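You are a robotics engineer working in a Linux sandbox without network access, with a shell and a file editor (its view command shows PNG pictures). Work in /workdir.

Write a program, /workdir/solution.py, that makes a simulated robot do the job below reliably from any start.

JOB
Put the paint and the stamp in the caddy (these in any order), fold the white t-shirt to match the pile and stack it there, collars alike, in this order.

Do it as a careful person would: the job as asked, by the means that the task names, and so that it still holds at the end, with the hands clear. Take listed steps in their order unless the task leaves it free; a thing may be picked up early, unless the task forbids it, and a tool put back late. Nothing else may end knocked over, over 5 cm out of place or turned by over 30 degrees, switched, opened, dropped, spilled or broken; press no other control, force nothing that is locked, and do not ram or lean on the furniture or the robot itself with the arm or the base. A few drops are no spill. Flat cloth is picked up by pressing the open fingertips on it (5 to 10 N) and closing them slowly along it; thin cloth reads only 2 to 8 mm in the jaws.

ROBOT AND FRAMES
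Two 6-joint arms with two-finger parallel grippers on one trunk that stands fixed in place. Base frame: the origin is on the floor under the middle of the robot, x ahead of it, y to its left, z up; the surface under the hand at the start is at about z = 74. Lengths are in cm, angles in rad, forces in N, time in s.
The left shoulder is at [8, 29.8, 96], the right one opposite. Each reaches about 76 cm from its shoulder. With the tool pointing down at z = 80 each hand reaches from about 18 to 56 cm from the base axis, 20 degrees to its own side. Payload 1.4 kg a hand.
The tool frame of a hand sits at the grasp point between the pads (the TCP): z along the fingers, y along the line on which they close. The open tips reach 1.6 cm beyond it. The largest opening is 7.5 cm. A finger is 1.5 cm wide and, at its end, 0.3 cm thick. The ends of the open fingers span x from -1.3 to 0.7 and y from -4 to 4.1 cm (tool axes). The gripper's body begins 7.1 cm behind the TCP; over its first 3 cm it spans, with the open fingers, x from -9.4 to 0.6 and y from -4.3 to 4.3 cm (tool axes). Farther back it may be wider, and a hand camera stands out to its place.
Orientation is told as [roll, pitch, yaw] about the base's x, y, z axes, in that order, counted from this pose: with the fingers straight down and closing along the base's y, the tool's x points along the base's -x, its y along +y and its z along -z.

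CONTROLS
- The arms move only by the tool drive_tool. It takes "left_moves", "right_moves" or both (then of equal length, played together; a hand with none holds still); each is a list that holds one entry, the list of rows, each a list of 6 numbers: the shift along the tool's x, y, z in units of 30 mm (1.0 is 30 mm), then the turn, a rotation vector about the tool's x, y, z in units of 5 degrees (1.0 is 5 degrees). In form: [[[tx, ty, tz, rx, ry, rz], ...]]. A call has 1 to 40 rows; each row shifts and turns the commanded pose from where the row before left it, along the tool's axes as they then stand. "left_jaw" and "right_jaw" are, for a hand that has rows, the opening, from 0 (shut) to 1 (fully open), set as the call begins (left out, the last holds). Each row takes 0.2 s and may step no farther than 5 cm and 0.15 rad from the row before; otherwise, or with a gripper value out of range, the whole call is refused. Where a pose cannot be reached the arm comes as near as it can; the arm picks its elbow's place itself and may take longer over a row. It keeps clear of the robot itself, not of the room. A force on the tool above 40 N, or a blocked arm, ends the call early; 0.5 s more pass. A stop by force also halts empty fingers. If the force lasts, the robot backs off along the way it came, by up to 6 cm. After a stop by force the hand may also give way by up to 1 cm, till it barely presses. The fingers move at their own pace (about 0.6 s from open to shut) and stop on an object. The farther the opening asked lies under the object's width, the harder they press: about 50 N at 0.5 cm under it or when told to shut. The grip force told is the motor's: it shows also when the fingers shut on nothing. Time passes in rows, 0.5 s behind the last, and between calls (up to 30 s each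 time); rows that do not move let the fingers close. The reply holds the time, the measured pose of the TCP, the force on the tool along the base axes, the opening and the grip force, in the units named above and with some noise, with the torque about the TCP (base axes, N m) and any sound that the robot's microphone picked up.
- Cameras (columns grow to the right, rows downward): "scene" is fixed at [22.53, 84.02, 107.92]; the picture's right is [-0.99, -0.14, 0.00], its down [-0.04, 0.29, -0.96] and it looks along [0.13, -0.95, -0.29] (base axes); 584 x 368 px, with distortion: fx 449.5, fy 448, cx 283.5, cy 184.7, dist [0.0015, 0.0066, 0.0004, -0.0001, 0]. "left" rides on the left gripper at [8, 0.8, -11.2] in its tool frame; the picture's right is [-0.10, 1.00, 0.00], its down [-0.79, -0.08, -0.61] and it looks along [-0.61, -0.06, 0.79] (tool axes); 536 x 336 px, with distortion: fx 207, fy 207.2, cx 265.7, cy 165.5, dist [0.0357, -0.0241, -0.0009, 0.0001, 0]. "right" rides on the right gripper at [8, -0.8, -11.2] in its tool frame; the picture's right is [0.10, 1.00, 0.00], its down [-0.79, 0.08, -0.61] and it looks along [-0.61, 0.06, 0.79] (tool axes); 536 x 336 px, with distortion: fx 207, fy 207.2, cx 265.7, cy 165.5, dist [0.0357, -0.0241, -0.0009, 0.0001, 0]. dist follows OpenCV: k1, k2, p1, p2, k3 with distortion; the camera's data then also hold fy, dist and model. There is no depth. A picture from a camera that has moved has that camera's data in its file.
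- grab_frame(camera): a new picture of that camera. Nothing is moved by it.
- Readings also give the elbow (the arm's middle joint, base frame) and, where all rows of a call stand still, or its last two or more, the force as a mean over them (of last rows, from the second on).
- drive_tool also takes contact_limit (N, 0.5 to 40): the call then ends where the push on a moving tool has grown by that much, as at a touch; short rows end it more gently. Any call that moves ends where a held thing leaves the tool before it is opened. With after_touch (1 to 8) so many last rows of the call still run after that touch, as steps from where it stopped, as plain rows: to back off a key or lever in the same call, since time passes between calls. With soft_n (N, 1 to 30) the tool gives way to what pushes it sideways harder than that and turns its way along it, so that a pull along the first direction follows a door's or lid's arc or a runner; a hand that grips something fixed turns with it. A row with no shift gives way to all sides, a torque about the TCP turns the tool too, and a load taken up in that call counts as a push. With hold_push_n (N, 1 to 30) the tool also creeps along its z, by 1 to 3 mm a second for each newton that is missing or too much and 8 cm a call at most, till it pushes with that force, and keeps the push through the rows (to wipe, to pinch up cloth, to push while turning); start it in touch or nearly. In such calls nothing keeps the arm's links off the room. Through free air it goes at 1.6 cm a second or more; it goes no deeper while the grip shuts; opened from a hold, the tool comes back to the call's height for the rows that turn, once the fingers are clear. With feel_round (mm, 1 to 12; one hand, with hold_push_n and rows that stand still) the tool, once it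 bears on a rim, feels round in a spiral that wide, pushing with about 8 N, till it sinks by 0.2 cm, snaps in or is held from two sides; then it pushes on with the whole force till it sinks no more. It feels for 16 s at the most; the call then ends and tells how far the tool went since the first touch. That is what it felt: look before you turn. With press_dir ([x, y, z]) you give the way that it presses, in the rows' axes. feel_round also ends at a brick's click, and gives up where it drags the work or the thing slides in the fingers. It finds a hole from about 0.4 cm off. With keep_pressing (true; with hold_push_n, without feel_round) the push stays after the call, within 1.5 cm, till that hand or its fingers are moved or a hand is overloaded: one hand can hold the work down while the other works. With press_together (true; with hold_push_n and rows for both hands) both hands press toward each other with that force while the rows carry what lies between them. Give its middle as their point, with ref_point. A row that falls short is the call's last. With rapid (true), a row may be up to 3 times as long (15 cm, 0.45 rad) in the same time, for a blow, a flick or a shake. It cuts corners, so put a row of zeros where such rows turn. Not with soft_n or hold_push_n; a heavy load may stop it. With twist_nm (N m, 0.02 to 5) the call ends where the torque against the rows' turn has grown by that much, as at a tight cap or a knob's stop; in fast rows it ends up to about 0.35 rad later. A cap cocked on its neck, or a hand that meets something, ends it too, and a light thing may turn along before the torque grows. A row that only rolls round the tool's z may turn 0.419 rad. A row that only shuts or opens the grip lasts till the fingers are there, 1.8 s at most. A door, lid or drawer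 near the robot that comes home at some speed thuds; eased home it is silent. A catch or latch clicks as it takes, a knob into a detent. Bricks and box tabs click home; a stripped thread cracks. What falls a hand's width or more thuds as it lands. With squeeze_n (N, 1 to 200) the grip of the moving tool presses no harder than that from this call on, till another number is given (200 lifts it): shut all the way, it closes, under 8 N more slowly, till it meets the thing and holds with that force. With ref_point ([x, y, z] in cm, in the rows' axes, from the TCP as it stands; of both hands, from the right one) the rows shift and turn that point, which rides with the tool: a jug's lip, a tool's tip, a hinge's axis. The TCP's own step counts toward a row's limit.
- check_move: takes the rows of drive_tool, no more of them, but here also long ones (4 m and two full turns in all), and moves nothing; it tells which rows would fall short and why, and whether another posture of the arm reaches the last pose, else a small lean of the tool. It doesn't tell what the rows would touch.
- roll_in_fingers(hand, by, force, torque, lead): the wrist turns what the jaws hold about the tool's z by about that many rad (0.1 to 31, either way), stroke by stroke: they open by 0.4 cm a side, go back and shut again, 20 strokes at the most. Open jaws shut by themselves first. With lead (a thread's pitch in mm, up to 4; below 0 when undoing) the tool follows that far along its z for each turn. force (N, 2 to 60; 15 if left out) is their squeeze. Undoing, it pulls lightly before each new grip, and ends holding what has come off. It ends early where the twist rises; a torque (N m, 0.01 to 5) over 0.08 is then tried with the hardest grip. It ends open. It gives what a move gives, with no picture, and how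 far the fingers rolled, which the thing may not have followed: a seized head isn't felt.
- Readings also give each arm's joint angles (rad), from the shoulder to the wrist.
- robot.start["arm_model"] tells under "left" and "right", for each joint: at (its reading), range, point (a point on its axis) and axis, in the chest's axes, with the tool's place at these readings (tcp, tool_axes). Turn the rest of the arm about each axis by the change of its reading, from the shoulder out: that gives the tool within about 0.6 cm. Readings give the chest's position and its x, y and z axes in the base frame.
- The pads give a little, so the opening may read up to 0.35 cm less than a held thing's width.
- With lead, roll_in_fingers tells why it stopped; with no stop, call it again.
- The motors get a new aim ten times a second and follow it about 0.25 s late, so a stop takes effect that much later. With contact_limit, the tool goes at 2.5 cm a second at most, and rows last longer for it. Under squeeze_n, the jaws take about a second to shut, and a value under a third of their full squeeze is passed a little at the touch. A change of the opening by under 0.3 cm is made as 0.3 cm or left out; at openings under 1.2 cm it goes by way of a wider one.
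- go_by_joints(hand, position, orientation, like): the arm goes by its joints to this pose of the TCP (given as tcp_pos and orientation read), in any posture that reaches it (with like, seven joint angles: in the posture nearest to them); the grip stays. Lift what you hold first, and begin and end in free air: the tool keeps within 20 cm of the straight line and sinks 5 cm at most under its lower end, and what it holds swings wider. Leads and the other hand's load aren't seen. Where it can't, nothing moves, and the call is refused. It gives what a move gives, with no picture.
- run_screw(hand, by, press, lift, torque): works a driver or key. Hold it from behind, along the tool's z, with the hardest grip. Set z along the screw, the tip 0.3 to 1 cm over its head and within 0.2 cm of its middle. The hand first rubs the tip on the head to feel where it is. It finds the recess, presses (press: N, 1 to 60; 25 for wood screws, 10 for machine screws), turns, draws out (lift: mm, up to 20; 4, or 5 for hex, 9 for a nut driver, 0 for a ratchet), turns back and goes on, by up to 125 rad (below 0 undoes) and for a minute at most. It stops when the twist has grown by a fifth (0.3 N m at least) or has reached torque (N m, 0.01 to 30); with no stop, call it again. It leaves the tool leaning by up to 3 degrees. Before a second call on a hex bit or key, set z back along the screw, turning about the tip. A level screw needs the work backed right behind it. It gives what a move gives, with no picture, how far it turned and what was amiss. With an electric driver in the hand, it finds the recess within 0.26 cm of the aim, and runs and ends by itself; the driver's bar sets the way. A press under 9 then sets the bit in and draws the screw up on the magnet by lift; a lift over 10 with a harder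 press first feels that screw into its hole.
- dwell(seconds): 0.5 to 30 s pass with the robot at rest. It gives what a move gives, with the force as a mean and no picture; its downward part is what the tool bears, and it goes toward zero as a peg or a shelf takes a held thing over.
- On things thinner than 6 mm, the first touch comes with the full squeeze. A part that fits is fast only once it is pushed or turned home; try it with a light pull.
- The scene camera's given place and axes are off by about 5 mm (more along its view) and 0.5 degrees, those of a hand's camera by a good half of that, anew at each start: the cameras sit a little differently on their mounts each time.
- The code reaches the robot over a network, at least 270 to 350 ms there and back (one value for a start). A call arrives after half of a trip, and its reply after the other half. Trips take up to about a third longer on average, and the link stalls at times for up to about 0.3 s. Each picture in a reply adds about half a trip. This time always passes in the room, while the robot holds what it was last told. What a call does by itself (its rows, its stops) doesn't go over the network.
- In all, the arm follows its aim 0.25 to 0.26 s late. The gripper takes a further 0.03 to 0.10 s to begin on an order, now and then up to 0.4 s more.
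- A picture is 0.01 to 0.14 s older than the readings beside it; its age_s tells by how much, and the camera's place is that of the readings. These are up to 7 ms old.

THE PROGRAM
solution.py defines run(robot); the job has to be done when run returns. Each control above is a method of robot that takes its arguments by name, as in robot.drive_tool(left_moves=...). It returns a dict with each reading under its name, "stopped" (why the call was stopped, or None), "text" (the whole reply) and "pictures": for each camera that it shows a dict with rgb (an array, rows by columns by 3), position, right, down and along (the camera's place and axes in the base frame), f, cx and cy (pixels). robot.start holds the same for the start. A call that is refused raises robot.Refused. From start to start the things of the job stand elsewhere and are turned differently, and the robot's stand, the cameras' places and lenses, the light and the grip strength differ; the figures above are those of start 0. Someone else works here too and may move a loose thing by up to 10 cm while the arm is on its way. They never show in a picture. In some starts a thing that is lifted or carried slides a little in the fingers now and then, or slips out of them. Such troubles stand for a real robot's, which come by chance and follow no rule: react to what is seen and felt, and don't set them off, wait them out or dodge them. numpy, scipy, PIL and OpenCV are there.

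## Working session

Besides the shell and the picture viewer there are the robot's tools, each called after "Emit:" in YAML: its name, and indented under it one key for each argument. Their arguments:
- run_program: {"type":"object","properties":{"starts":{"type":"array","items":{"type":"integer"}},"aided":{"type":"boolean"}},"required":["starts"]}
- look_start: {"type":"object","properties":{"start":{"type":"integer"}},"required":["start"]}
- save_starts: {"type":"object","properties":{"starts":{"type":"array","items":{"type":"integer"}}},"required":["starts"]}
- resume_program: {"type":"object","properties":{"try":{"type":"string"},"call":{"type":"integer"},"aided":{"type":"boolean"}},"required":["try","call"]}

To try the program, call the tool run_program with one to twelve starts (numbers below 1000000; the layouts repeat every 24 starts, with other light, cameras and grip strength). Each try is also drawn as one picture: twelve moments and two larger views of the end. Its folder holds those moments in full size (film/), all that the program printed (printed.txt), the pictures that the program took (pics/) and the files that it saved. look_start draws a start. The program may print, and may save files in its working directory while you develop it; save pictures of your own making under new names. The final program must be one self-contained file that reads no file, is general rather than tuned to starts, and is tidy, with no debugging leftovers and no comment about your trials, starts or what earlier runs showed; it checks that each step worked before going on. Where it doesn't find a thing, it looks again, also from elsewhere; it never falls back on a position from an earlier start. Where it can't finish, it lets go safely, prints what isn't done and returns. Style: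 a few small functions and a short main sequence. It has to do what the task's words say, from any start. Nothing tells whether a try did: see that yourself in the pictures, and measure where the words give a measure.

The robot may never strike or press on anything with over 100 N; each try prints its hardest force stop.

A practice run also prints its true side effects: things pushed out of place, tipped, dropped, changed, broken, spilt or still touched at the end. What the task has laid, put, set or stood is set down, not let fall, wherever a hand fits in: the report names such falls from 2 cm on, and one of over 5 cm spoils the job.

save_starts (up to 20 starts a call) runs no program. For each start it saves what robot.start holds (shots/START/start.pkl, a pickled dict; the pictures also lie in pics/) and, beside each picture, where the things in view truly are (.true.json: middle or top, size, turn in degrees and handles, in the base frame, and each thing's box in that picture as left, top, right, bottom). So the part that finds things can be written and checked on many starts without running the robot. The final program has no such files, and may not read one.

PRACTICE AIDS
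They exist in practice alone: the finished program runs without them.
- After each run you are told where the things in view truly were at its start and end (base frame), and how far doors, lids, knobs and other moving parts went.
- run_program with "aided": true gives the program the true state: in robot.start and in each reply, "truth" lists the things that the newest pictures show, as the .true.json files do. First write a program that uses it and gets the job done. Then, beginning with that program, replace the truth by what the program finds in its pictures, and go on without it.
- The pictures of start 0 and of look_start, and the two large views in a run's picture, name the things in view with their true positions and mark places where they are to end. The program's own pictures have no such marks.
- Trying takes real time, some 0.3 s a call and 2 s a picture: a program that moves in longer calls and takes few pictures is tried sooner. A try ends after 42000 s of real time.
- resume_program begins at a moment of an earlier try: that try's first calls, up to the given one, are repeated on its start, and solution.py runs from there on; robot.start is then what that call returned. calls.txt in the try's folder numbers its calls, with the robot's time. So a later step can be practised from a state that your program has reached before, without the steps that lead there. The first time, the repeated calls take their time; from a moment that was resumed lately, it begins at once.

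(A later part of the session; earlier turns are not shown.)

```bash
cd /workdir/dev; cat p5_things.py p6_stow.py
```

```text
# ---------------------------------------------------------------- finding the rigid things

def rounded_box(half_length, half_width, corner, height):
    arcs = np.arange(0.1, 6.3, np.pi / 12)
    outline = np.sign(way(arcs).T) * [half_length - corner, half_width - corner] + corner * way(arcs).T
    return np.column_stack([outline, np.full(len(arcs), height)])


def turned_shape(*rings):
    return np.vstack([rounded_box(radius, radius, radius, height) for radius, height in rings])


class Kind:
    """What a thing looks like: its colour, the hull of its coloured parts, its half width and height."""

    def __init__(self, name, colour, hull, radius, height, loose=False):
        self.name, self.colour, self.hull = name, colour, hull
        self.radius, self.height, self.loose = radius, height, loose


PAINT = Kind("paint", scarlet, turned_shape((1.5, 0), (1.5, 4.0), (1.5, 5.2), (1.1, 5.8)), 1.5, 9.4, loose=True)
STAMP = Kind("stamp", wooden, turned_shape((1.9, 0), (1.9, 1.3), (1.4, 5), (0.8, 6.1)), 1.9, 6.2, loose=True)
CADDY = Kind("caddy", teal, np.vstack([rounded_box(6.3, 4.05, 1, 0), rounded_box(6.5, 4.25, 1, 3.5)]), 4.25, 3.5)
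PILE = Kind("pile", yellow, np.array([(a, side * b, height) for side in (1, -1) for height in (0.6, 3.6)
                                      for a, b in ((-10.5, 7.5), (-9.3, 8.5), (7.8, 8.5), (10.8, 4.8))]), 9.5, 4.2)
STACK = Kind("pile", lambda hues: yellow(hues) | white(hues), np.vstack([PILE.hull, rounded_box(10.8, 9.5, 2, 5.8)]), 9.5, 8.0)


class Thing:
    """A rigid thing where it was seen: the middle of its footprint and the heading of its long side."""

    def __init__(self, kind, place, lying=False):
        self.kind, self.xy, self.yaw, self.lying = kind, np.array(place[:2]), place[2], lying
        self.site = Site(self.xy, self.yaw)
        self.misfit = np.inf

    def hull(self):
        points = self.kind.hull
        if self.lying:
            points = (points - 3.1 * UP) @ turn([0, -np.pi / 2, 0]) + self.kind.radius * UP
        return points @ turn(-UP * self.yaw) + at(self.xy, 0)

    def near(self, goal, distance, angle):
        return np.linalg.norm(self.xy - goal.xy) < distance and abs(wrap(self.yaw - goal.yaw)) < angle

    def posts(self):
        """Upright cylinders (x, y, radius, height) that stand for it as an obstacle."""
        kind = self.kind
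        if not kind.loose:
            length, width = np.abs(kind.hull[:, :2]).max(0) - 2
            posts = [(a, b, 2.1, kind.height) for a in np.linspace(-length, length, 5) for b in (-width, 0, width)]
        elif self.lying:
            posts = [(a, 0, kind.radius if a < 2 else 0.8, 2 * kind.radius) for a in (-1.4, 1.4, kind.height - 3.9)]
        else:
            posts = [(0, 0, kind.radius, kind.height)]
        return np.array([(*self.site(a, b), r, h) for a, b, r, h in posts])


def coloured(view, kind):
    """The pixels that may show a kind: the print on the pile and the stamp's red rubber don't count."""
    hues = view.hues()
    mask = kind.colour(hues) * view.clear
    if kind.loose:
        mask = mask * (cv2.blur(1.0 * yellow(hues), (25, 25)) < 0.2)
    if kind is PAINT:
        labels = cv2.connectedComponents(mask)[1]
        rims = cv2.dilate(labels.astype(np.uint16), np.ones((9, 9))) * (labels == 0)
        wood, rim = (np.bincount(rims.ravel(), w.ravel(), labels.max() + 1) for w in (wooden(hues), rims > 0))
        mask = mask * (wood < 0.25 * rim + 1)[labels]
    return mask


def likely_place(views, kind, table):
    """Where most views show the colour of a kind, with little of it round about."""
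    grid, height, votes, count = table.grid, min(0.6 * kind.height, 4.5), 0.0, 0.3
    for view in views:
        eye = view.camera()[0]
        behind = eye[:2] + (grid.xy - eye[:2]) * (eye[2] - TABLE) / (eye[2] - TABLE - height)
        on_table = grid.value(table.inside, behind) > 0.5
        votes = votes + on_table * view.sample(coloured(view, kind), grid.points(height))
        count = count + on_table * view.sample(view.clear, grid.points(height))
    near, round_about = (cv2.GaussianBlur(votes / count, (0, 0), k * kind.radius / grid.cell) for k in (0.6, 2.5))
    score = near - round_about
    return grid.place(np.unravel_index(np.argmax(score), score.shape)) if score.max() > 0.08 else None


def tangents(view, kind, xy):
    """Directions in the picture and how far the thing near xy reaches along them, where its edge is in sight."""
    hues, mask = view.hues(), coloured(view, kind)
    reach = 4.5 if kind.loose else kind.radius
    near = np.column_stack(view.pixels(turned_shape((reach, 0), (reach, min(kind.height, 6))) + at(xy, 0)))
    if np.abs(near).max() >= 999:
        return None
    region = cv2.fillConvexPoly(np.zeros_like(mask), cv2.convexHull(near.astype(np.int32)), 1) > 0
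    labels = cv2.connectedComponents(mask)[1]
    within = np.bincount(labels[region], minlength=labels.max() + 1) * (np.arange(labels.max() + 1) > 0)
    keep = (within > max(6, 0.02 * within.max())) & (within > (0.5 if kind.loose else 0) * np.bincount(labels.ravel()))
    pixels = np.argwhere(keep[labels])[:, ::-1]
    if not len(pixels):
        return None
    hidden = (view.clear == 0) | (hues[..., 2] < -1.9) | (white(hues) & (kind is PILE))
    hidden = cv2.dilate(hidden.astype(np.uint8), np.ones((7, 7))) > 0
    corners = cv2.convexHull(pixels.astype(np.int32))[:, 0]
    directions = way(np.arange(24) * np.pi / 12).T
    ends = corners[np.argmax(corners @ directions.T, 0)]
    seen = ~hidden[ends[:, 1], ends[:, 0]]
    return (directions[seen], (ends * directions).sum(1)[seen] + 0.5) if seen.sum() >= 5 else None


def pile_print(views, xy):
    """The middle of the print on the pile's top shirt, which lies toward the end without the collar; or None."""
    grid = Grid(xy - 20, xy + 20, 0.25)
    hues, seen = from_above(views, grid, PILE.height)
    spots = printed(grid, hues, largest(grid.closed(yellow(hues) & (seen > 0), 2)) & (seen > 0) & ~white(hues))
    return spots.mean(0) if len(spots) * grid.cell ** 2 > 4 else None


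def find(views, kind, table, expected=None):
    """The place at which a kind's hull fits its outline in the views best; None if it isn't in sight."""
    xy = expected.xy if expected else likely_place(views, kind, table)
    sights = [(v, v.camera(), tangents(v, kind, xy)) for v in views] if xy is not None else []
    sights = [s for s in sights if s[2] is not None]
    if not sights:
        return None

    def misfit(place, lying):
        """The outline may be that of the upper part alone, as the caddy hides the foot of what stands in it."""
        hull, upper, gaps = Thing(kind, place, lying).hull(), kind.hull[:, 2] >= 3.5 * kind.loose, []
        for view, camera, (directions, ends) in sights:
            beyond = np.column_stack(view.pixels(hull, camera, float)) @ directions.T - ends
            whole, part = beyond.max(0), beyond[upper].max(0)
            gaps.append(np.where(abs(whole) < abs(part), whole, part) * min(np.linalg.norm(hull[0] - camera[0]), 30) / 207)
        return np.concatenate(gaps + [0.02 * (place[:2] - xy)])

    starts = [(0.0, False)] + [(yaw, kind.loose) for yaw in np.arange(1, 9) * np.pi / 4]
    mark = pile_print(views, xy) if kind is PILE and not expected else None
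    found = []
    for yaw, lying in [(expected.yaw, False)] if expected else starts:
        fit = least_squares(misfit, [*xy, yaw], args=(lying,), loss="soft_l1", f_scale=0.2, max_nfev=25, ftol=1e-3)
        thing = Thing(kind, fit.x, lying)
        thing.misfit = np.mean(np.minimum(np.abs(fit.fun), 1.5)) + 0.08 * lying
        if kind is PILE and not expected and (mark is None or thing.site.local(mark)[0] > -1):
            thing.misfit += 1
        found.append(thing)
    return min(found, key=lambda thing: thing.misfit)


class Table:
    """The table top as far as it was seen: how far inside its edge each place lies."""

    def __init__(self, views):
        self.grid = Grid((-15, -90), (90, 65), 0.5)
        hues, seen = from_above(views, self.grid, 0)
        top = convex(largest(self.grid.opened(bare(hues) & (seen > 0), 1.5)))
        self.inside = -self.grid.distance(np.pad(top[1:-1, 1:-1], 1))


# ---------------------------------------------------------------- the paint and the stamp

def look_at(rig, xy, twists=(-0.6, 0.6)):
    """Pictures of a place from above, taken by the nearer hand."""
    hand, views = nearer(xy), []
    for twist in twists:
        pose = vantage(rig, hand, xy, twist=twist)
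        if pose is not None:
            rig.travel({hand: pose, other(hand): parked(other(hand))}, jaws={hand: 7.5})
            views.append(rig.look(hand))
    return views


def locate(rig, kind, near=None):
    """Look for a thing near a place, then all over the table, and note it as an obstacle."""
    for attempt in range(4):
        if near is None:
            thing = find(tour(rig), kind, rig.table)
        else:
            thing = find(look_at(rig, near, (-0.6, 0.6) if attempt % 2 == 0 else (-1.3, 0, 1.3)), kind, rig.table)
            if thing and thing.misfit < 0.6 and np.linalg.norm(thing.xy - near) < (5 if attempt < 2 else 15):
                return rig.note(thing)
        near = thing.xy if thing else None
    raise Failed(f"the {kind.name} was not found")


def take_stock(rig):
    """Calibrate the arms and find what is on the table."""
    views = survey(rig)
    rig.table = Table(views)
    for kind in (CADDY, STAMP, PAINT, PILE):
        thing = find(views, kind, rig.table)
        if thing and thing.misfit < 0.6 and kind is not PILE:
            rig.note(thing)
        else:
            locate(rig, kind, thing and thing.xy)
    heap = largest_white(rig, views)
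    rig.shirt, rig.obstacles["shirt"] = heap.mean(0), np.array([(*xy, 1.5, 6) for xy in heap[::20]])


def margin_in(caddy, thing):
    """How far a thing stays from the caddy's walls, on their inside."""
    posts = thing.posts()
    return ([6.0, 3.8] - np.abs(caddy.site.local(posts[:, :2])) - posts[:, 2:3]).min()


def berth(caddy, thing, stowed):
    """The thing as it is to end in the caddy: clear of the walls and of what is there, the low stamp at the near end."""
    def worth(goal):
        gaps = [np.linalg.norm(a[:2] - b[:2]) - a[2] - b[2] for a in goal.posts() for t in stowed for b in t.posts()]
        return min([margin_in(caddy, goal), 1.2] + [0.5 * gap for gap in gaps]) + 0.02 * (goal.xy - caddy.xy) @ end

    base = BASE[nearer(caddy.xy)][:2]
    end = caddy.site.ahead * np.sign(caddy.site.ahead @ (base - caddy.xy if thing.kind is STAMP else caddy.xy - base))
    yaw = caddy.yaw + np.pi * (np.cos(caddy.yaw - thing.yaw) < 0)
    spots = [caddy.xy + a * way(yaw) + b * perp(way(yaw)) for a in np.arange(-3.6, 3.7, 0.3) for b in np.arange(-1.5, 1.6, 0.5)]
    return max((Thing(thing.kind, [*xy, yaw], thing.lying) for xy in spots), key=worth)


def holds_for(rig, thing, goal):
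    """The hand, and its poses at the thing and at its goal, that leave the most room."""
    height = thing.kind.radius + 0.3 if thing.lying else 4.7
    plans = []
    for hand in HANDS:
        for tilt in np.arange(0, 0.85, 0.14):
            def worth(xy, yaw):
                poses = [(at(xy, height + lift), attitude(yaw, tilt)) for lift in (0.4, 7)]
                return min(0.15, *[rig.room(hand, pose, 5.5) for pose in poses]) - 0.02 * abs(wrap(yaw - azimuth(hand, xy)))

            if thing.lying:
                yaws = max([(thing.yaw + k, goal.yaw + k) for k in (0, np.pi)],
                           key=lambda pair: min(worth(thing.xy, pair[0]), worth(goal.xy, pair[1])))
            else:
                yaws = [max(azimuth(hand, t.xy) + np.arange(-1.5, 1.6, 0.5), key=lambda yaw: worth(t.xy, yaw))
                        for t in (thing, goal)]
            room = min(worth(thing.xy, yaws[0]), worth(goal.xy, yaws[1]))
            plans.append((room - 0.05 * tilt, hand, height, tilt, yaws))
    return max(plans, key=lambda plan: plan[0])[1:]


def carry(rig, hand, thing, goal, height, tilt, yaws):
    """Take a held thing to above its goal, no higher than what stands in the way asks for."""
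    posts = np.vstack(list(rig.obstacles.values()))
    ends = [wrap(yaw - azimuth(hand, t.xy)) + azimuth(hand, t.xy) for yaw, t in zip(yaws, (thing, goal))]
    poses = []
    for share in np.linspace(0, 1, 2 + int(np.linalg.norm(goal.xy - thing.xy) / 3)):
        xy, R = thing.xy + share * (goal.xy - thing.xy), attitude(ends[0] + share * (ends[1] - ends[0]), tilt)
        near = np.linalg.norm(posts[:, :2] - xy, axis=1) - posts[:, 2] < 10
        poses.append((at(xy, height + 1.8 + posts[near, 3].max(initial=0)), R))
    return rig.move({hand: poses}, step=3.5)


def pick_up(rig, hand, thing, height, R):
    """Look once more from just above a thing and take it; false if it has moved or isn't held."""
    rig.travel({hand: (at(thing.xy, 13), R), other(hand): parked(other(hand))}, jaws={hand: 7.5})
    seen = find([rig.look(hand)], thing.kind, rig.table)
    if not seen or np.linalg.norm(seen.xy - thing.xy) > 2 or seen.misfit > 0.6:
        return False
    xy = (thing.xy + seen.xy) / 2
    grasp = at(xy, height), R
    if not rig.move({hand: [(at(xy, 13), R), grasp]}, step=2, jaws={hand: 6.2}):
        return False
    rig.settle({hand: grasp}, 0.4)
    rig.grip({hand: 0}, rows=6, squeeze_n=16)
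    return 1.6 < rig.opening(hand) < 4.3


def gone(view, caddy):
    """Whether a picture shows bare table where the caddy should stand."""
    points = np.array([[at(caddy.site(a, b), 2) for a in np.linspace(-5.5, 5.5, 12) for b in np.linspace(-3.3, 3.3, 8)]])
    in_sight = view.sample(view.clear, points) > 0.99
    return (in_sight & bare(view.sample(view.hues(), points))).sum() > 0.12 * in_sight.sum() + 2


def set_down(rig, hand, xy, height, R):
    """Lower a held thing till it stands; false if it lands on something higher."""
    rig.settle({hand: (at(xy, rig.pose(hand)[0][2] - TABLE), R)}, 0.3)
    rig.move({hand: [(at(xy, height + 1.5), R)]}, step=1.5)
    rig.move({hand: [(at(xy, height - 0.1), R)]}, step=0.6, pressing=True)
    return rig.pose(hand)[0][2] < TABLE + height + 2


def put_in_caddy(rig, thing, caddy, stowed):
    """One go at taking a thing to the caddy; if it can't be set down in it, it goes back to where it stood."""
    goal = berth(caddy, thing, stowed)
    with rig.ignoring(thing.kind.name, "caddy"):
        hand, height, tilt, yaws = holds_for(rig, thing, goal)
    with rig.ignoring(thing.kind.name):
        held = pick_up(rig, hand, thing, height, attitude(yaws[0], tilt))
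        width = rig.opening(hand)
        if held:
            arrived = carry(rig, hand, thing, goal, height, tilt, yaws) and not gone(rig.look(hand), caddy)
            if rig.opening(hand) > 1.4 and not (arrived and set_down(rig, hand, goal.xy, height, attitude(yaws[1], tilt))):
                carry(rig, hand, Thing(thing.kind, [*rig.pose(hand)[0][:2], 0]), thing, height, tilt, yaws[::-1])
                set_down(rig, hand, thing.xy, height - 0.4, attitude(yaws[0], tilt))
    rig.grip({hand: min(width + 1.6, 7.5)}, squeeze_n=200)
    p, R = rig.pose(hand)
    rig.move({hand: [(at(p, 13.5), R)]}, step=2.5)
    return p[:2]


def stow(rig):
    """Put the stamp and the paint in the caddy, and see that they are in it."""
    for _ in range(10):
        caddy = rig.things[CADDY]
        stowed = [rig.things[k] for k in (STAMP, PAINT) if margin_in(caddy, rig.things[k]) > -1.5]
        waiting = [rig.things[k] for k in (STAMP, PAINT) if rig.things[k] not in stowed]
        if not waiting:
            return
        locate(rig, waiting[0].kind, put_in_caddy(rig, waiting[0], caddy, stowed))
        locate(rig, CADDY, caddy.xy)
    raise Failed("the paint and the stamp are not both in the caddy")
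```

```bash
cd /workdir/dev; cat p7_cloth.py p8_shirt.py
```

```text
# ---------------------------------------------------------------- handling cloth

STIFFNESS = np.array([9000.0, 9000.0, 3000.0])


def tips_at(xy, height, R):
    """The pose that has the lowest point of the shut fingertips at a height over a place."""
    return at(xy, height + 0.8 * abs(R[2, 0])) - R @ [-0.3, 0, TIP], R


def tips(rig, hand):
    p, R = rig.pose(hand)
    return p + R @ [-0.3, 0, TIP] - (TABLE + 0.8 * abs(R[2, 0])) * UP


def ground(rig, xy):
    """The height of what lies under a place: the pile or the table."""
    return PILE.height * (np.abs(rig.things[PILE].site.local(xy)) < [11.3, 9.3]).all()


def pressed(hand, pose, force):
    """The aim at which the soft joints push straight down with a force at a read pose."""
    q = joints(hand, *pose)[0]
    links, R = chain(hand, q)
    levers = (pose[0] - links[:3])[:, :2] @ way(q[0])
    bent, bent_axes = chain(hand, q + np.r_[0, force * levers / STIFFNESS, 0, 0])
    return pose[0] + bent[-1] - links[-1], bent_axes @ R.T @ pose[1]


def pinch_options(rig, hand, xy, yaw, leeway):
    """Cost and pose of pinches with level fingertips at a yaw or, less gladly, its opposite, give or take a leeway."""
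    options = []
    for off, back in product(np.linspace(-leeway, leeway, 1 + 2 * int(leeway / 0.24)), (0, np.pi)):
        twist = abs(wrap(yaw + back + off - azimuth(hand, xy)))
        options += [(0.01 * twist + 0.04 * (back + abs(off) + abs(tilt - 0.3)),
                     tips_at(xy, ground(rig, xy) + 2, attitude(yaw + back + off, tilt)))
                    for tilt in np.arange(-0.48, 0.85, 0.12) if twist < 2.2]
    return options


def plan_corners(rig, corners, hands=HANDS):
    """For each hand the place and tool axes of the best pinch at corners (place, heading), and the room that it leaves."""
    plans = []
    for order in permutations(hands, len(corners)):
        options = {h: pinch_options(rig, h, xy, easier_yaw(h, xy, xy, yaw, 0)[0], 1.0) for h, (xy, yaw) in zip(order, corners)}
        poses, room = choose(rig, options, 4.0)
        plans.append(({h: (xy, poses[h][1]) for h, (xy, yaw) in zip(order, corners)}, room))
    return max(plans, key=lambda plan: plan[1])


def plan_line(rig, places, goals, yaw):
    """The same for a line with a place for each hand, with the wrists set for carrying it to goals."""
    turned = bearing_of(goals) - bearing_of(places)
    poses, room = choose(rig, {h: pinch_options(rig, h, xy, easier_yaw(h, xy, goals[h], yaw, turned)[0], 0.3)
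                               for h, xy in places.items()}, 4.5)
    return {h: (xy, poses[h][1]) for h, xy in places.items()}, room


def bearing_of(places):
    """The heading of the line from the right hand's place to the left one's, counted from straight across."""
    line = places["left"] - places["right"]
    return np.arctan2(-line[..., 0], line[..., 1])


def easier_yaw(hand, start, end, yaw, turned):
    """Of a yaw and its opposite, the one that twists a wrist less on a way along which it is turned; and how much."""
    change = turned - azimuth(hand, end) + azimuth(hand, start)
    midway = wrap(2 * (yaw - azimuth(hand, start)) + change) / 2
    return azimuth(hand, start) + midway - change / 2, abs(midway) + abs(change) / 2


def expect(rig, places, within):
    for hand, place in places.items():
        if np.linalg.norm(tips(rig, hand) - place) > within:
            raise Missed(f"the {hand} hand fell short")


def press_on(rig, spots, width, force=6.0):
    """Set open fingertips down; spots hold a place and tool axes for each hand."""
    def poses(height):
        return {h: tips_at(xy, ground(rig, xy) + height, R) for h, (xy, R) in spots.items()}

    idle = {h: parked(h) for h in HANDS if h not in spots and not holding(rig, h)}
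    rig.travel(poses(3.5) | idle, jaws={h: width for h in spots})
    expect(rig, {h: [*xy, ground(rig, xy) + 3.5] for h, (xy, R) in spots.items()}, 2.5)
    rig.move({h: [pose] for h, pose in poses(2).items()}, step=2.5)
    touch = {h: rig.as_read(h, pose) for h, pose in poses(0).items()}
    rig.drive({h: [between(rig.aim[h], p, 0.5), p] + [pressed(h, p, force * k / 3) for k in (1, 2, 3)]
               for h, p in touch.items()}, pressing=True)


def pinch(rig, spots, width=3.5):
    """Press open fingertips on cloth, shut them and lift a little; a hand that comes up empty presses again, harder."""
    for force in (6.0, 9.0):
        press_on(rig, spots, width, force)
        rig.grip({h: 0 for h in spots}, rows=1)
        rig.move({h: [tips_at(xy, ground(rig, xy) + 2.5, R)] for h, (xy, R) in spots.items()}, step=1.2,
                 jaws={h: 0 for h in spots})
        spots = {h: spot for h, spot in spots.items() if not holding(rig, h)}
        if not spots:
            return
    raise Missed("a pinch is empty")


def holding(rig, hand):
    return 0.1 < rig.opening(hand) < 2.0


def span(rig):
    return np.linalg.norm(tips(rig, "left") - tips(rig, "right"))


def twist_of(hand, pose):
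    """How far a tool is turned about its own axis from its arm's heading."""
    across = perp(way(azimuth(hand, pose[0]))) @ (pose[1] @ DOWN)[:2]
    return float(np.arctan2(across[0], across[1]))


def carrying_options(hand, point, twist, lean):
    """Cost and pose of ways to have the fingertips at a point (x, y, height), leaning outward as wished."""
    bearing = azimuth(hand, point)
    return [(0.03 * abs(tilt - lean) + 0.15 * abs(roll),
             tips_at(point, point[2], turn(np.r_[way(bearing), 0] * roll) @ attitude(bearing + twist, tilt, bearing)))
            for tilt in np.arange(-0.6, 1.9, 0.1) for roll in (0, -0.3, 0.3)]


def sweep(rig, paths, yaws=None, lean=0.3, step=3.5, within=5.0, **options):
    """Carry what the hands hold along paths of (x, y, height), in step, turning them to some yaws on the way."""
    paths = {h: np.vstack([tips(rig, h), path]) for h, path in paths.items()}
    lengths = np.max([np.linalg.norm(np.diff(path, axis=0), axis=1) for path in paths.values()], 0)
    marks = np.r_[0, np.cumsum(lengths)]
    first = {h: twist_of(h, rig.pose(h)) for h in paths}
    last = {h: np.clip(wrap(yaws[h] - azimuth(h, paths[h][-1])) if yaws else first[h], -1.8, 1.8) for h in paths}
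    stops = []
    for s in np.concatenate([np.linspace(a, b, 2 + int((b - a) / 12))[1:] for a, b in zip(marks, marks[1:])]):
        poses, room = choose(rig, {h: carrying_options(h, [np.interp(s, marks, c) for c in path.T],
                                                       first[h] + s / marks[-1] * (last[h] - first[h]), lean)
                                   for h, path in paths.items()}, 2.0)
        stops.append(poses)
        if room < 0.03: log('   stop', room, len(poses) > 1 and apart(poses), *[p[0] for p in poses.values()]) #DEV
    rig.move({h: [poses[h] for poses in stops] for h in paths}, step=step, swing=0.14, **options)
    expect(rig, {h: path[-1] for h, path in paths.items()}, within)
    if not all(holding(rig, h) for h in paths):
        raise Missed("the cloth has slipped out")


def lay(rig, site, half, path, yaws=None, **options):
    """Carry the line of cloth between the hands till it lies across a site, and along a path of (ahead, height) there."""
    now = {h: tips(rig, h) for h in HANDS}
    first, turned = bearing_of(now), bearing_of(site.ends(0, half)) - bearing_of(now)
    start, goal = (now["left"] + now["right"]) / 2, np.r_[site(path[0][0], 0), path[0][1]]
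    stops = []
    for share in np.linspace(0, 1, 2 + int(max(abs(turned) / 0.4, np.linalg.norm(goal - start) / 15)))[1:]:
        middle = start + [share, share, share ** 0.5 if goal[2] > start[2] else share] * (goal - start)
        width = span(rig) / 2 + share ** 0.5 * (abs(half) - span(rig) / 2)
        stops.append((Site(middle[:2], first + share * turned).ends(0, width), middle[2]))
    stops += [(site.ends(ahead, half), height) for ahead, height in path[1:]]
    yaws = yaws or {h: twist_of(h, rig.pose(h)) + azimuth(h, now[h]) + turned for h in HANDS}
    sweep(rig, {h: [(*places[h], height) for places, height in stops] for h in HANDS}, yaws, pressing=True, **options)


def let_go(rig, hands, width=3.5):
    rig.grip({h: width for h in hands}, rows=1, squeeze_n=200)
    rig.move({h: [raised(h, rig.pose(h), min(rig.pose(h)[0][2] + rise, TABLE + 50)) for rise in (2, 8)] for h in hands})


# ---------------------------------------------------------------- seeing the shirt

class Sight:
    """The shirt from above."""

    def __init__(self, rig, views, near, height=0.5):
        self.views, self.grid = views, Grid(np.array(near[:2]) - 42, np.array(near[:2]) + 42, 0.25)
        self.hues, self.seen = from_above(views, self.grid, height)
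        self.on_table = rig.table.grid.value(rig.table.inside, self.grid.xy) > 0.3
        cloth = white(self.hues) & (self.seen > 0) & self.on_table
        plain = largest(self.grid.closed(self.grid.opened(cloth, 0.5), 0.75))
        dotted = self.grid.opened(self.grid.closed(cloth & convex(plain), 1.25), 1.0)
        self.mask = ndimage.binary_fill_holes(largest(plain | dotted))
        self.cells = self.grid.xy[self.mask]
        self.area = len(self.cells) * self.grid.cell ** 2
        self.middle = self.cells.mean(0) if self.area else np.array(near[:2])

    def blind_spot(self):
        """The middle of the largest patch on or beside the shirt that no picture shows well."""
        blind = (self.grid.distance(self.mask) < 2) & (self.seen < 0.011) & self.on_table & (self.grid.xy[..., 0] > 18)
        blind = largest(blind)
        return self.grid.xy[blind].mean(0) if blind.sum() * self.grid.cell ** 2 > 3 else None

    def hull(self):
        return cv2.approxPolyDP(cv2.convexHull(self.cells.astype(np.float32)), 1.8, True)[:, 0].astype(float)

    def corner(self, direction, inset=1.9):
        """Where to pinch the corner that sticks out farthest in a direction, and the heading in which it points."""
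        if not self.area:
            raise Missed("no cloth where it was expected")
        far = self.cells @ direction
        tip = self.cells[(far > far.max() - 0.3) & (np.linalg.norm(self.cells - self.cells[np.argmax(far)], axis=1) < 3)].mean(0)
        outward = unit(tip - self.cells[np.linalg.norm(self.cells - tip, axis=1) < 4.5].mean(0))
        return tip - inset * outward, heading(outward)

    def sharpness(self, xy, radius=5.0):
        """The share of the surroundings of a place that isn't cloth."""
        return 1 - (np.linalg.norm(self.cells - xy, axis=1) < radius).sum() * (self.grid.cell / radius) ** 2 / np.pi

    def emblem(self):
        """The middle of the print on the chest; None if it doesn't show."""
        spots = printed(self.grid, self.hues, self.mask)
        return spots.mean(0) if len(spots) * self.grid.cell ** 2 > 5 else None

    def extent(self, site, aside):
        """From where to where ahead the shirt reaches, along a line that runs to the side of a site."""
        ahead, beside = site.local(self.cells).T
        ahead = ahead[abs(beside - aside) < 0.6]
        return (ahead.min(), ahead.max()) if len(ahead) else (0.0, 0.0)

    def sides(self, site, levels):
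        """The same across a site, at some distances ahead."""
        return np.array([self.extent(Site(site.origin, site.angle + np.pi / 2), -ahead) for ahead in levels])


def see_shirt(rig, near, height=0.5):
    """Take pictures until the whole shirt has been seen."""
    views, spot = [], near
    for twist in (0.0, 0.0, 0.7, -0.7, 0.0, 1.2, -1.2):
        hand = nearer(spot)
        pose = vantage(rig, hand, spot, 36, twist)
        if pose is not None:
            rig.travel({hand: pose, other(hand): parked(other(hand))}, jaws={hand: 7.5})
            views.append(rig.look(hand))
        sight = Sight(rig, views, near, height)
        spot = sight.blind_spot()
        if spot is None:
            break
    return sight


def find_shirt(rig):
    """See the shirt where it was left, or else look for it all over the table."""
    for _ in range(3):
        near, sight = rig.shirt, see_shirt(rig, rig.shirt)
        rig.shirt = sight.middle if sight.area > 120 else largest_white(rig, tour(rig)).mean(0)
        if sight.area > 120 and np.linalg.norm(sight.middle - near) < 16:
            return sight
    raise Failed("the shirt was not found")


def largest_white(rig, views):
    """The places of the table that the largest white thing covers."""
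    grid = rig.table.grid
    hues, seen = from_above(views, grid, 2)
    cells = grid.xy[largest(grid.opened(white(hues) & (seen > 0) & (rig.table.inside > 1), 1.5))]
    if not len(cells):
        raise Failed("the shirt was not found")
    return cells


def open_body(sight):
    """A frame at the middle of the hem that faces the collar; None unless the shirt lies open, with its sleeves out."""
    hull, levels = sight.hull(), np.arange(7, 20, 2.0)
    for site in [Site((a + b) / 2, heading(perp(b - a))) for a, b in zip(hull, np.roll(hull, -1, 0)) if np.linalg.norm(b - a) > 18]:
        for _ in range(3):
            site = Site(site(np.median([sight.extent(site, b)[0] for b in range(-9, 10, 3)]), 0), site.angle)
            slope, offset = np.polyfit(levels, sight.sides(site, levels).mean(1), 1)
            site = Site(site(0, offset), site.angle + np.arctan(slope))
        widths, sleeves = np.diff(sight.sides(site, levels)), np.abs(sight.sides(site, range(22, 44))).max(0)
        hems, tops = np.transpose([sight.extent(site, b) for b in (-8, -4, 0, 4, 8)])
        if np.abs(widths - 31).max() < 2.8 and sleeves.min() > 17.5 and np.ptp(hems) < 2.5 and tops.min() > 28:
            return site
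    return None


def hem_corners(sight, body):
    """Where to pinch the hem's corners, and the direction from the shirt toward them."""
    return [sight.corner(unit(side * body.aside - body.ahead)) for side in (1, -1)], -body.ahead


def triangle_corners(sight):
    """The same for a shirt that is folded along a diagonal: its apex and that end which looks like a sleeve."""
    hull = sight.hull()
    a, b = hull[list(np.unravel_index(np.argmax(cdist(hull, hull)), (len(hull),) * 2))]
    base = Site((a + b) / 2, heading(perp(b - a) * max((hull - a) @ perp(b - a), key=abs)))
    apex = sight.corner(base.ahead)
    ends = [sight.corner(unit(side * base.aside + 0.25 * base.ahead)) for side in (1, -1)]
    sleeve, hem = sorted(ends, key=lambda end: 100 * sight.sharpness(end[0], 14) - np.linalg.norm(end[0] - apex[0]))
    line = apex[0] - sleeve[0]
    if np.linalg.norm(b - a) < 42 or base.local(apex[0])[0] < 14 or np.linalg.norm(line) < 20:
        return None, None
    return [apex, sleeve], -perp(unit(line)) * np.sign(perp(line) @ (hem[0] - apex[0]))
```

```bash
cd /workdir/dev; cat p9_plan.py pa_move.py
```

```text
# ---------------------------------------------------------------- choosing where to work

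def off_shelf(xy):
    x, y = xy[..., 0] - 16, abs(xy[..., 1]) - 43.5
    return np.hypot(np.maximum(x, 0), np.maximum(y, 0)) + np.minimum(np.maximum(x, y), 0)


class Space:
    """By how many cm places on the table are free, or within the reach of a hand."""

    def __init__(self, rig, without=(), also=()):
        self.grid, self.inside = rig.table.grid, rig.table.inside
        posts = [p for name, p in rig.obstacles.items() if name not in without] + [thing.posts() for thing in also]
        posts = np.vstack([np.zeros(4)] + posts)
        distance, nearest = cKDTree(posts[:, :2]).query(self.grid.xy)
        self.clear = distance - posts[nearest, 2]
        self.open = np.minimum.reduce([self.inside, self.clear - 1, off_shelf(self.grid.xy) - 2])

    def free(self, xy):
        return self.grid.value(self.open + 30, xy) - 30

    def reach(self, hand, xy, height=0.0, yaw=None):
        """For fingertips at a height; a pinch whose yaw is set can't lean as far outward."""
        radius, farthest = np.linalg.norm(xy - BASE[hand][:2], axis=-1), np.interp(height, [0, 8, 45, 60], [64, 72, 71, 61])
        if yaw is not None:
            farthest = np.minimum(farthest, 55 + 18 * abs(np.cos(yaw - azimuth(hand, xy))))
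        margins = [farthest - radius, radius - 18, off_shelf(xy) - 7]
        return np.minimum.reduce(margins + [self.grid.value(self.clear, xy) - 5] * (height < 12))

    def both(self, places, height=0.0, yaw=None):
        """For both hands at once, whose arms, seen from above, have to stay apart."""
        left, right = ([BASE[h][:2] + share * (places[h] - BASE[h][:2]) for share in (0.4, 0.6, 0.8, 1)] for h in HANDS)
        return np.min([np.linalg.norm(a - b, axis=-1) - 8 for a in left for b in right]
                      + [20 * (2.0 - abs(bearing_of(places)))] + [self.reach(h, places[h], height, yaw) for h in HANDS], 0)

    def either_way(self, a, b, yaw=None):
        """For a pinch at two places, by whichever hands do it better."""
        return np.maximum(*[self.both(dict(zip(HANDS, pair)), 0, yaw) for pair in ((a, b), (b, a))])

    def best(self, margins, angles=np.arange(36) * np.pi / 18, cost=lambda sites: 0):
        """The site that leaves the widest margins, and how tight it is (over 1: too tight somewhere)."""
        x, y, angle = np.meshgrid(np.arange(10, 78, 2.0), np.arange(-74, 62, 2.0), angles)
        sites = Site(np.column_stack([x.ravel(), y.ravel()]), angle.ravel())
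        tightness = np.exp(-np.clip(margins(sites), -60, 60) / 2.5).sum(0) + cost(sites)
        k = np.argmin(tightness)
        self.least = np.array(margins(Site(sites.origin[k:k + 1], sites.angle[k:k + 1])))[:, 0] #DEV
        return Site(sites.origin[k], sites.angle[k]), tightness[k]


def route(space, thing, goal):
    """A thing at seven places on its way to a goal; the way keeps clear of everything else, with a bend at the fourth."""
    stops, posts = np.vstack([goal.xy, space.grid.xy[::4, ::4].reshape(-1, 2)]), thing.posts()
    costs = 0.02 * np.linalg.norm(stops - goal.xy, axis=1)
    for end in (thing.xy, goal.xy):
        places = end + np.linspace(0, 1, 9)[:, None, None] * (stops - end)
        overlap = (posts[:, 2] - space.free(places[..., None, :] + posts[:, :2] - thing.xy)).max(-1)
        costs = costs + np.linalg.norm(stops - end, axis=1) * (1 + 0.5 * np.maximum(overlap, 0).mean(0))
    bend = stops[np.argmin(costs)]
    places = np.vstack([np.linspace(thing.xy, bend, 4), np.linspace(bend, goal.xy, 4)[1:]])
    gone = np.cumsum(np.r_[0, np.linalg.norm(np.diff(places, axis=0), axis=1) + 1e-6])
    return [Thing(thing.kind, [*xy, thing.yaw + s / gone[-1] * wrap(goal.yaw - thing.yaw)]) for xy, s in zip(places, gone)]


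TRAIL = 36.0


def trail_site(rig, hand):
    """Where one hand can draw the hanging shirt out along the table, and the other pinch its tail."""
    space, picker = Space(rig), other(hand)
    return space.best(lambda s: [space.reach(hand, s(0, 0), 56), space.reach(hand, s(TRAIL, 0), 20)]
                      + [space.both({hand: s(TRAIL, 0), picker: s(a, 0)}, 20) - 6 for a in (4, 12)]
                      + [space.reach(picker, s(a, 0)) - 3 for a in (2, 12)]
                      + [space.free(s(a, b)) for a, b in ((-3, 0), (10, 10), (10, -10), (TRAIL, 8), (TRAIL, -8))])[0]


class Drape:
    """A way to lay cloth out behind the line between the hands; its outline and the next pinches count from that line."""

    def __init__(self, width, length, outline, pinches=(), yaw=None, path=None):
        self.width, self.length, self.pinches, self.yaw = width, length, pinches, yaw
        self.outline = [(a, side * b) for a, b in outline for side in (1, -1)]
        self.path = path or [(-length - 6, length + 4), (4 - length, length - 6), (-5, 3), (0, 1)]

    def margins(self, space, s, side):
        """Side is 1 if the left hand is on the left of the way that the hands go, else -1."""
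        yaw = None if self.yaw is None else s.angle + self.yaw
        return ([space.both(s.ends(a, side * self.width / 2), height) for a, height in (self.path[0], (0, 0))]
                + [space.free(s(*point)) for point in self.outline + [(self.path[0][0] + 1, b) for b in (-10, 10)]]
                + [space.either_way(s(*a), s(*b), yaw) for a, b in self.pinches])

    def site(self, space, side):
        return space.best(lambda s: self.margins(space, s, side))


CREASE = 21.7
BY_DIAGONAL = Drape(49, 31, [(0, 26), (-15, 20), (-31, 13), (-15, 5)], [((0, 25), (-30, -12)), ((0, -25), (-30, 12))])
BY_SLEEVES = Drape(46, 34, [(0, 24), (-9, 21), (-20, 16), (-33, 16), (5, 6), (-15, 5)], [((-12, 14), (-12, -14))], np.pi / 2)
BY_HEM = Drape(29, 42, [(0, 16), (-14, 16), (-28, 22), (-36, 23), (-42, 8), (-20, 5)], [((-20, 14), (-20, -14))], np.pi / 2)
# A steep landing would tuck the hem under.
BY_MIDDLE = Drape(29, 21, [(0, 16), (-3, 20), (-12, 24), (-21, 16), (-11, 6)], path=[(-36, 24), (-24, 18), (-6, 3.5), (0, 1)])

# The last fold: the hands hold the halved shirt along a line beside its middle, and go (outward, height) over the pile.
FOLD_LINE = 6.6
ZIGZAG = [(1.5, 31.5), (-19.5, 10), (-11.5, 8), (-4, 3), (0, 1)]


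class Stacking:
    """How the shirt gets on the pile: on which side it is held (1: its left), and which hand has the collar end (1: left)."""

    def __init__(self, side, collar):
        self.side, self.collar, self.half = side, collar, -10.0 * side * collar

    def rim(self, pile):
        """The frame, facing outward, of the line on the pile at which the hands end."""
        return Site(pile(0, 6.2 * self.side), pile.angle + self.side * np.pi / 2)

    def line(self, crease):
        """The places of the hands on a shirt that was halved at a site."""
        return {h: crease(-11 - 10 * k * self.collar, -FOLD_LINE * self.side) for h, k in zip(HANDS, (1, -1))}

    def place_pile(self, space, pile):
        """Choose the nearest place for the pile at which both hands get over it."""
        def margins(s):
            return ([space.both(self.rim(s).ends(a, self.half), PILE.height + z) for a, z in (ZIGZAG[0], ZIGZAG[1], ZIGZAG[-1])]
                    + [space.free(s(a, b)) + 1 for a in (-11, 11) for b in (-9, 9)] + [space.reach("right", s.origin) - 4])

        site, tightness = space.best(margins, [pile.yaw], lambda s: 0.1 * np.linalg.norm(s.origin - pile.xy, axis=1))
        self.pile = Thing(PILE, [*site.origin, pile.yaw])
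        return tightness

    def place_shirt(self, space, side):
        """Choose where to halve the shirt, so that the hands can take it from there to the pile."""
        def margins(s):
            line, goals = self.line(s), self.rim(self.pile.site).ends(0, self.half)
            twists = [easier_yaw(h, line[h], goals[h], s.angle + np.pi / 2, bearing_of(goals) - bearing_of(line))[1] for h in HANDS]
            return BY_MIDDLE.margins(space, s, side) + [space.both(line, 0, s.angle + np.pi / 2), 10 * (2.3 - np.maximum(*twists))]

        self.crease, tightness = space.best(margins)
        return tightness


def plan_stacking(rig, side):
    """The best way to the pile for a shirt that is halved with the left hand on one side or the other."""
    pile, space, plans = rig.things[PILE], Space(rig, without=["pile"]), []
    for plan in (Stacking(*signs) for signs in product((1, -1), repeat=2)):
        tightness = plan.place_pile(space, pile)
        plan.passed = route(space, pile, plan.pile)
        plan.dev = [tightness, space.least.min()] #DEV
        free = Space(rig, also=plan.passed)
        plans.append((tightness + plan.place_shirt(free, side), plan))
        plan.dev += [plans[-1][0] - tightness, free.least.min(), free.least.argmin(), plan.passed[3].xy] #DEV
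    rig.dev = plans #DEV
    return min(plans, key=lambda option: option[0])[1]


# ---------------------------------------------------------------- moving the caddy and the pile aside, and back

LOAD = ("caddy", "stamp", "paint")


def parking(rig):
    """A place at which the caddy is out of the way of the folding."""
    caddy, used = rig.things[CADDY], []
    with rig.ignoring(*LOAD, "shirt"):
        for side in (1, -1):
            plan, cuffs = plan_stacking(rig, side), BY_SLEEVES.site(Space(rig), side)[0]
            used += [cuffs(*p) for p in BY_SLEEVES.outline] + [plan.crease(*p) for p in BY_MIDDLE.outline]
            used += [post[:2] for pile in plan.passed for post in pile.posts()]
    space, used, options = Space(rig, without=LOAD), cKDTree(used), []
    if used.query(caddy.xy)[0] > 14:
        return caddy
    for hand in HANDS:
        site, tightness = space.best(lambda s: [used.query(s.origin)[0] - 15, space.free(s.origin) - 7, space.reach(hand, s.origin) - 8],
                                     [0.0], lambda s: 0.04 * np.linalg.norm(s.origin - caddy.xy, axis=1))
        yaw = caddy.yaw + azimuth(hand, site.origin) - azimuth(hand, caddy.xy)
        goal = Thing(CADDY, [*site.origin, yaw])
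        options.append((tightness - 100 * min(plan_caddy(rig, goal)[0], 0.1), goal))
    return min(options, key=lambda option: option[0])[1]


def plan_slide(rig, thing, goal, holds, height, width, moving):
    """The hand and the poses that slide a thing to a goal with the most room, by one of some holds (ahead, aside, yaw)."""
    way_there, plans = route(Space(rig, without=moving), thing, goal), []
    for hand, (ahead, aside, yaw), tilt in product(HANDS, holds, np.arange(-0.1, 0.75, 0.1)):
        poses = [tips_at(t.site(ahead, aside), height, attitude(t.yaw + yaw, tilt)) for t in way_there]
        with rig.ignoring(*moving):
            room = min(rig.room(hand, pose, width) for pose in poses[::3])
        with rig.ignoring(thing.kind.name):
            room_at_start = rig.room(hand, poses[0], width)
        effort = 0.02 * (abs(tilt - 0.2) + abs(twist_of(hand, poses[3])) + 0.3 * abs(ahead))
        plans.append((3 * min(room, 0.1) + min(room_at_start, 0.05) - effort, hand, poses))
    log('plan_slide', *[(round(p[0], 2), p[1], p[2][0][0], p[2][0][1][:, 2], p[2][3][0], p[2][-1][0]) for p in [max(plans, key=lambda plan: plan[0])]]) #DEV
    return max(plans, key=lambda plan: plan[0])


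def plan_caddy(rig, goal):
    return plan_slide(rig, rig.things[CADDY], goal, list(product((-1.5, 0, 1.5), (-4.15, 4.15), (0, np.pi))), 1.8, 2.6, LOAD)


def slide_caddy(rig, goal):
    """Take the caddy by the middle of a long wall and slide it, till it stands at a goal."""
    for _ in range(4):
        if rig.things[CADDY].near(goal, 2.5, 0.25):
            return
        _, hand, poses = plan_caddy(rig, goal)
        p, R = poses[0]
        rig.travel({hand: (p + 10 * UP, R), other(hand): parked(other(hand))}, jaws={hand: 2.6})
        rig.settle({hand: (p + 10 * UP, R)})
        if rig.move({hand: [(p + 3 * UP, R), (p, R)]}, step=1.5):
            rig.grip({hand: 0}, rows=4, squeeze_n=15)
            rig.move({hand: [(q + 0.2 * UP, Q) for q, Q in poses[1:]]}, step=1.5, swing=0.06)
        rig.grip({hand: 2.6}, squeeze_n=200)
        p, R = rig.pose(hand)
        rig.move({hand: [raised(hand, (p, R), p[2] + rise) for rise in (4, 11)]}, step=2)
        see_caddy(rig, goal)
    raise Failed("the caddy could not be moved")


def see_caddy(rig, expected):
    """Find the caddy, whose ends look alike, and what is in it."""
    caddy = locate(rig, CADDY, expected.xy)
    rig.note(Thing(CADDY, [*caddy.xy, expected.yaw + wrap(2 * (caddy.yaw - expected.yaw)) / 2]))
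    for kind in (STAMP, PAINT):
        locate(rig, kind, caddy.xy)


def drag_pile(rig, goal):
    """Press on the bare pile ahead of its middle and draw it along, till it lies at a goal; tell whether it does."""
    for _ in range(3):
        pile = rig.things[PILE]
        if pile.near(goal, 3.0, np.pi):
            return True
        toward = unit(route(Space(rig, without=["pile"]), pile, goal)[3].xy - pile.xy)
        lead, beyond = pile.site.local(pile.xy + 3.5 * toward), Thing(PILE, [*(goal.xy + 2.2 * unit(goal.xy - pile.xy)), pile.yaw])
        _, hand, poses = plan_slide(rig, pile, beyond, [(*lead, k * np.pi / 6) for k in range(12)], PILE.height, 0.0, ["pile"])
        press_on(rig, {hand: (pile.site(*lead), poses[0][1])}, 0.0)
        rows = [between(a, b, share) for a, b in zip(poses, poses[1:]) for share in np.linspace(0, 1, 1 + rows_for(a, b, 1.3, 0.1))[1:]]
        rig.drive({hand: [pressed(hand, rig.as_read(hand, pose), 6.0) for pose in rows]}, pressing=True)
        rig.aim[hand] = rig.read(hand)
        let_go(rig, [hand], 0.0)
        see_again(rig, Thing(PILE, [*goal.xy, pile.yaw]))
    return rig.things[PILE].near(goal, 5.0, np.pi)


def strokes(stack, shift, turned):
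    """Pushes on the sides of the stack that help to shift and turn it: the side's frame, where to touch it and the stroke."""
    for k in range(4):
        side, (depth, width) = Site(stack.xy, stack.yaw + k * np.pi / 2), (11.0, 9.0)[::(-1) ** k]
        slant = np.clip(wrap(heading(shift) - side.angle), -0.45, 0.45)
        length = min(shift @ way(side.angle + slant), 8.0)
        if length > 0.7:
            lever = np.clip(80 * turned / length, -5, 5)
            aside = np.clip(-(lever + depth * np.sin(slant)) / np.cos(slant), 3.5 - width, width - 3.5)
            yield side, side(-depth, aside), length * way(side.angle + slant)


def push_stack(rig, stack, shift, turned):
    """One push with shut fingertips low on the stack's side, the fingers leaning away from it; returns the stroke."""
    plans = []
    for side, touch, stroke in strokes(stack, shift, turned):
        for hand, askew, lean in product(HANDS, np.linspace(-1.6, 1.6, 9), (0.3, 0.15, 0.0)):
            R = attitude(side.angle + np.pi + askew, lean + 0.3 * abs(np.sin(askew)), side.angle)
            poses = [tips_at(xy, 0.8, R) for xy in (touch - 4.2 * side.ahead, touch - 1.5 * side.ahead, touch + stroke - 1.0 * side.ahead)]
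            with rig.ignoring("pile"):
                room = min(rig.room(hand, pose, 0.0) for pose in poses[::2])
            gain = 1 - np.linalg.norm(shift - stroke) / np.linalg.norm(shift)
            plans.append((gain + 20 * min(room, 0.03) + min(room, 0.1) + 0.3 * lean - 0.02 * abs(askew), hand, poses, stroke))
    _, hand, (start, touch, end), stroke = max(plans, key=lambda plan: plan[0])
    log('push', round(_, 2), hand, touch[0], touch[1][:, 2], 'stroke', stroke, 'shift', shift, 'turn', round(turned, 2)) #DEV
    rig.travel({hand: raised(hand, start, TABLE + 13), other(hand): parked(other(hand))}, jaws={hand: 0})
    rig.move({hand: [start]}, step=2.5)
    rig.settle({hand: start}, 0.4)
    rig.move({hand: [touch, end]}, step=1.3)
    back = end[0] + start[0] - touch[0], end[1]
    rig.move({hand: [back, raised(hand, back, TABLE + 13)]})
    return stroke


def see_again(rig, expected):
    """Find the pile near where it should have got to; it hasn't turned by as much as an eighth."""
    for twists in ((-0.6, 0.6), (-1.3, 0, 1.3)):
        found = find(look_at(rig, expected.xy, twists), expected.kind, rig.table, expected)
        log('see_again', found and (found.xy, round(np.degrees(found.yaw)), found.misfit), 'TRUE', [(t['centre'], t['yaw'] + 90) for t in rig.robot.truth or [] if 'yellow' in t['name']]) #DEV
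        if found and found.misfit < 0.8:
            return rig.note(Thing(found.kind, [*found.xy, expected.yaw + wrap(4 * (found.yaw - expected.yaw)) / 4]))
    found = locate(rig, expected.kind)
    return rig.note(Thing(found.kind, [*found.xy, expected.yaw + wrap(4 * (found.yaw - expected.yaw)) / 4]))


def resting_place(home):
    """The pile's old place, or one so near it that it will do, at which the shirt on it stays off the robot's shelf."""
    def cost(place):
        room = off_shelf(Thing(STACK, [*home.xy, home.yaw] + place).posts()[:, :2]).min() - 2.6
        return np.linalg.norm(place[:2]) + 10 * abs(place[2]) - 5 * min(room, 0)

    places = [np.r_[r * way(a), yaw] for r in np.arange(0, 3.7, 0.6) for a in np.arange(0, 6.2, 0.3) for yaw in (-0.2, 0, 0.2)]
    return Thing(STACK, [*home.xy, home.yaw] + min(places, key=cost))


def push_home(rig, home):
    """Push the pile, with the shirt on it, back to where it lay."""
    pile, rest, space = rig.things[PILE], resting_place(home), Space(rig, without=["pile"])
    stack = see_again(rig, Thing(STACK, [*pile.xy, pile.yaw]))
    goal = Thing(STACK, [*(rest.xy + stack.xy - pile.xy), rest.yaw + stack.yaw - pile.yaw])
    for _ in range(24):
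        if stack.near(goal, min(4.6 - np.linalg.norm(rest.xy - home.xy), 2.5), 0.28):
            return
        bend = route(space, stack, goal)[3].xy
        shift = (bend if np.linalg.norm(bend - stack.xy) > 3 else goal.xy) - stack.xy
        stroke = push_stack(rig, stack, shift, wrap(goal.yaw - stack.yaw))
        stack = see_again(rig, Thing(STACK, [*(stack.xy + stroke), stack.yaw]))
    raise Failed("the pile is not back in its place")
```

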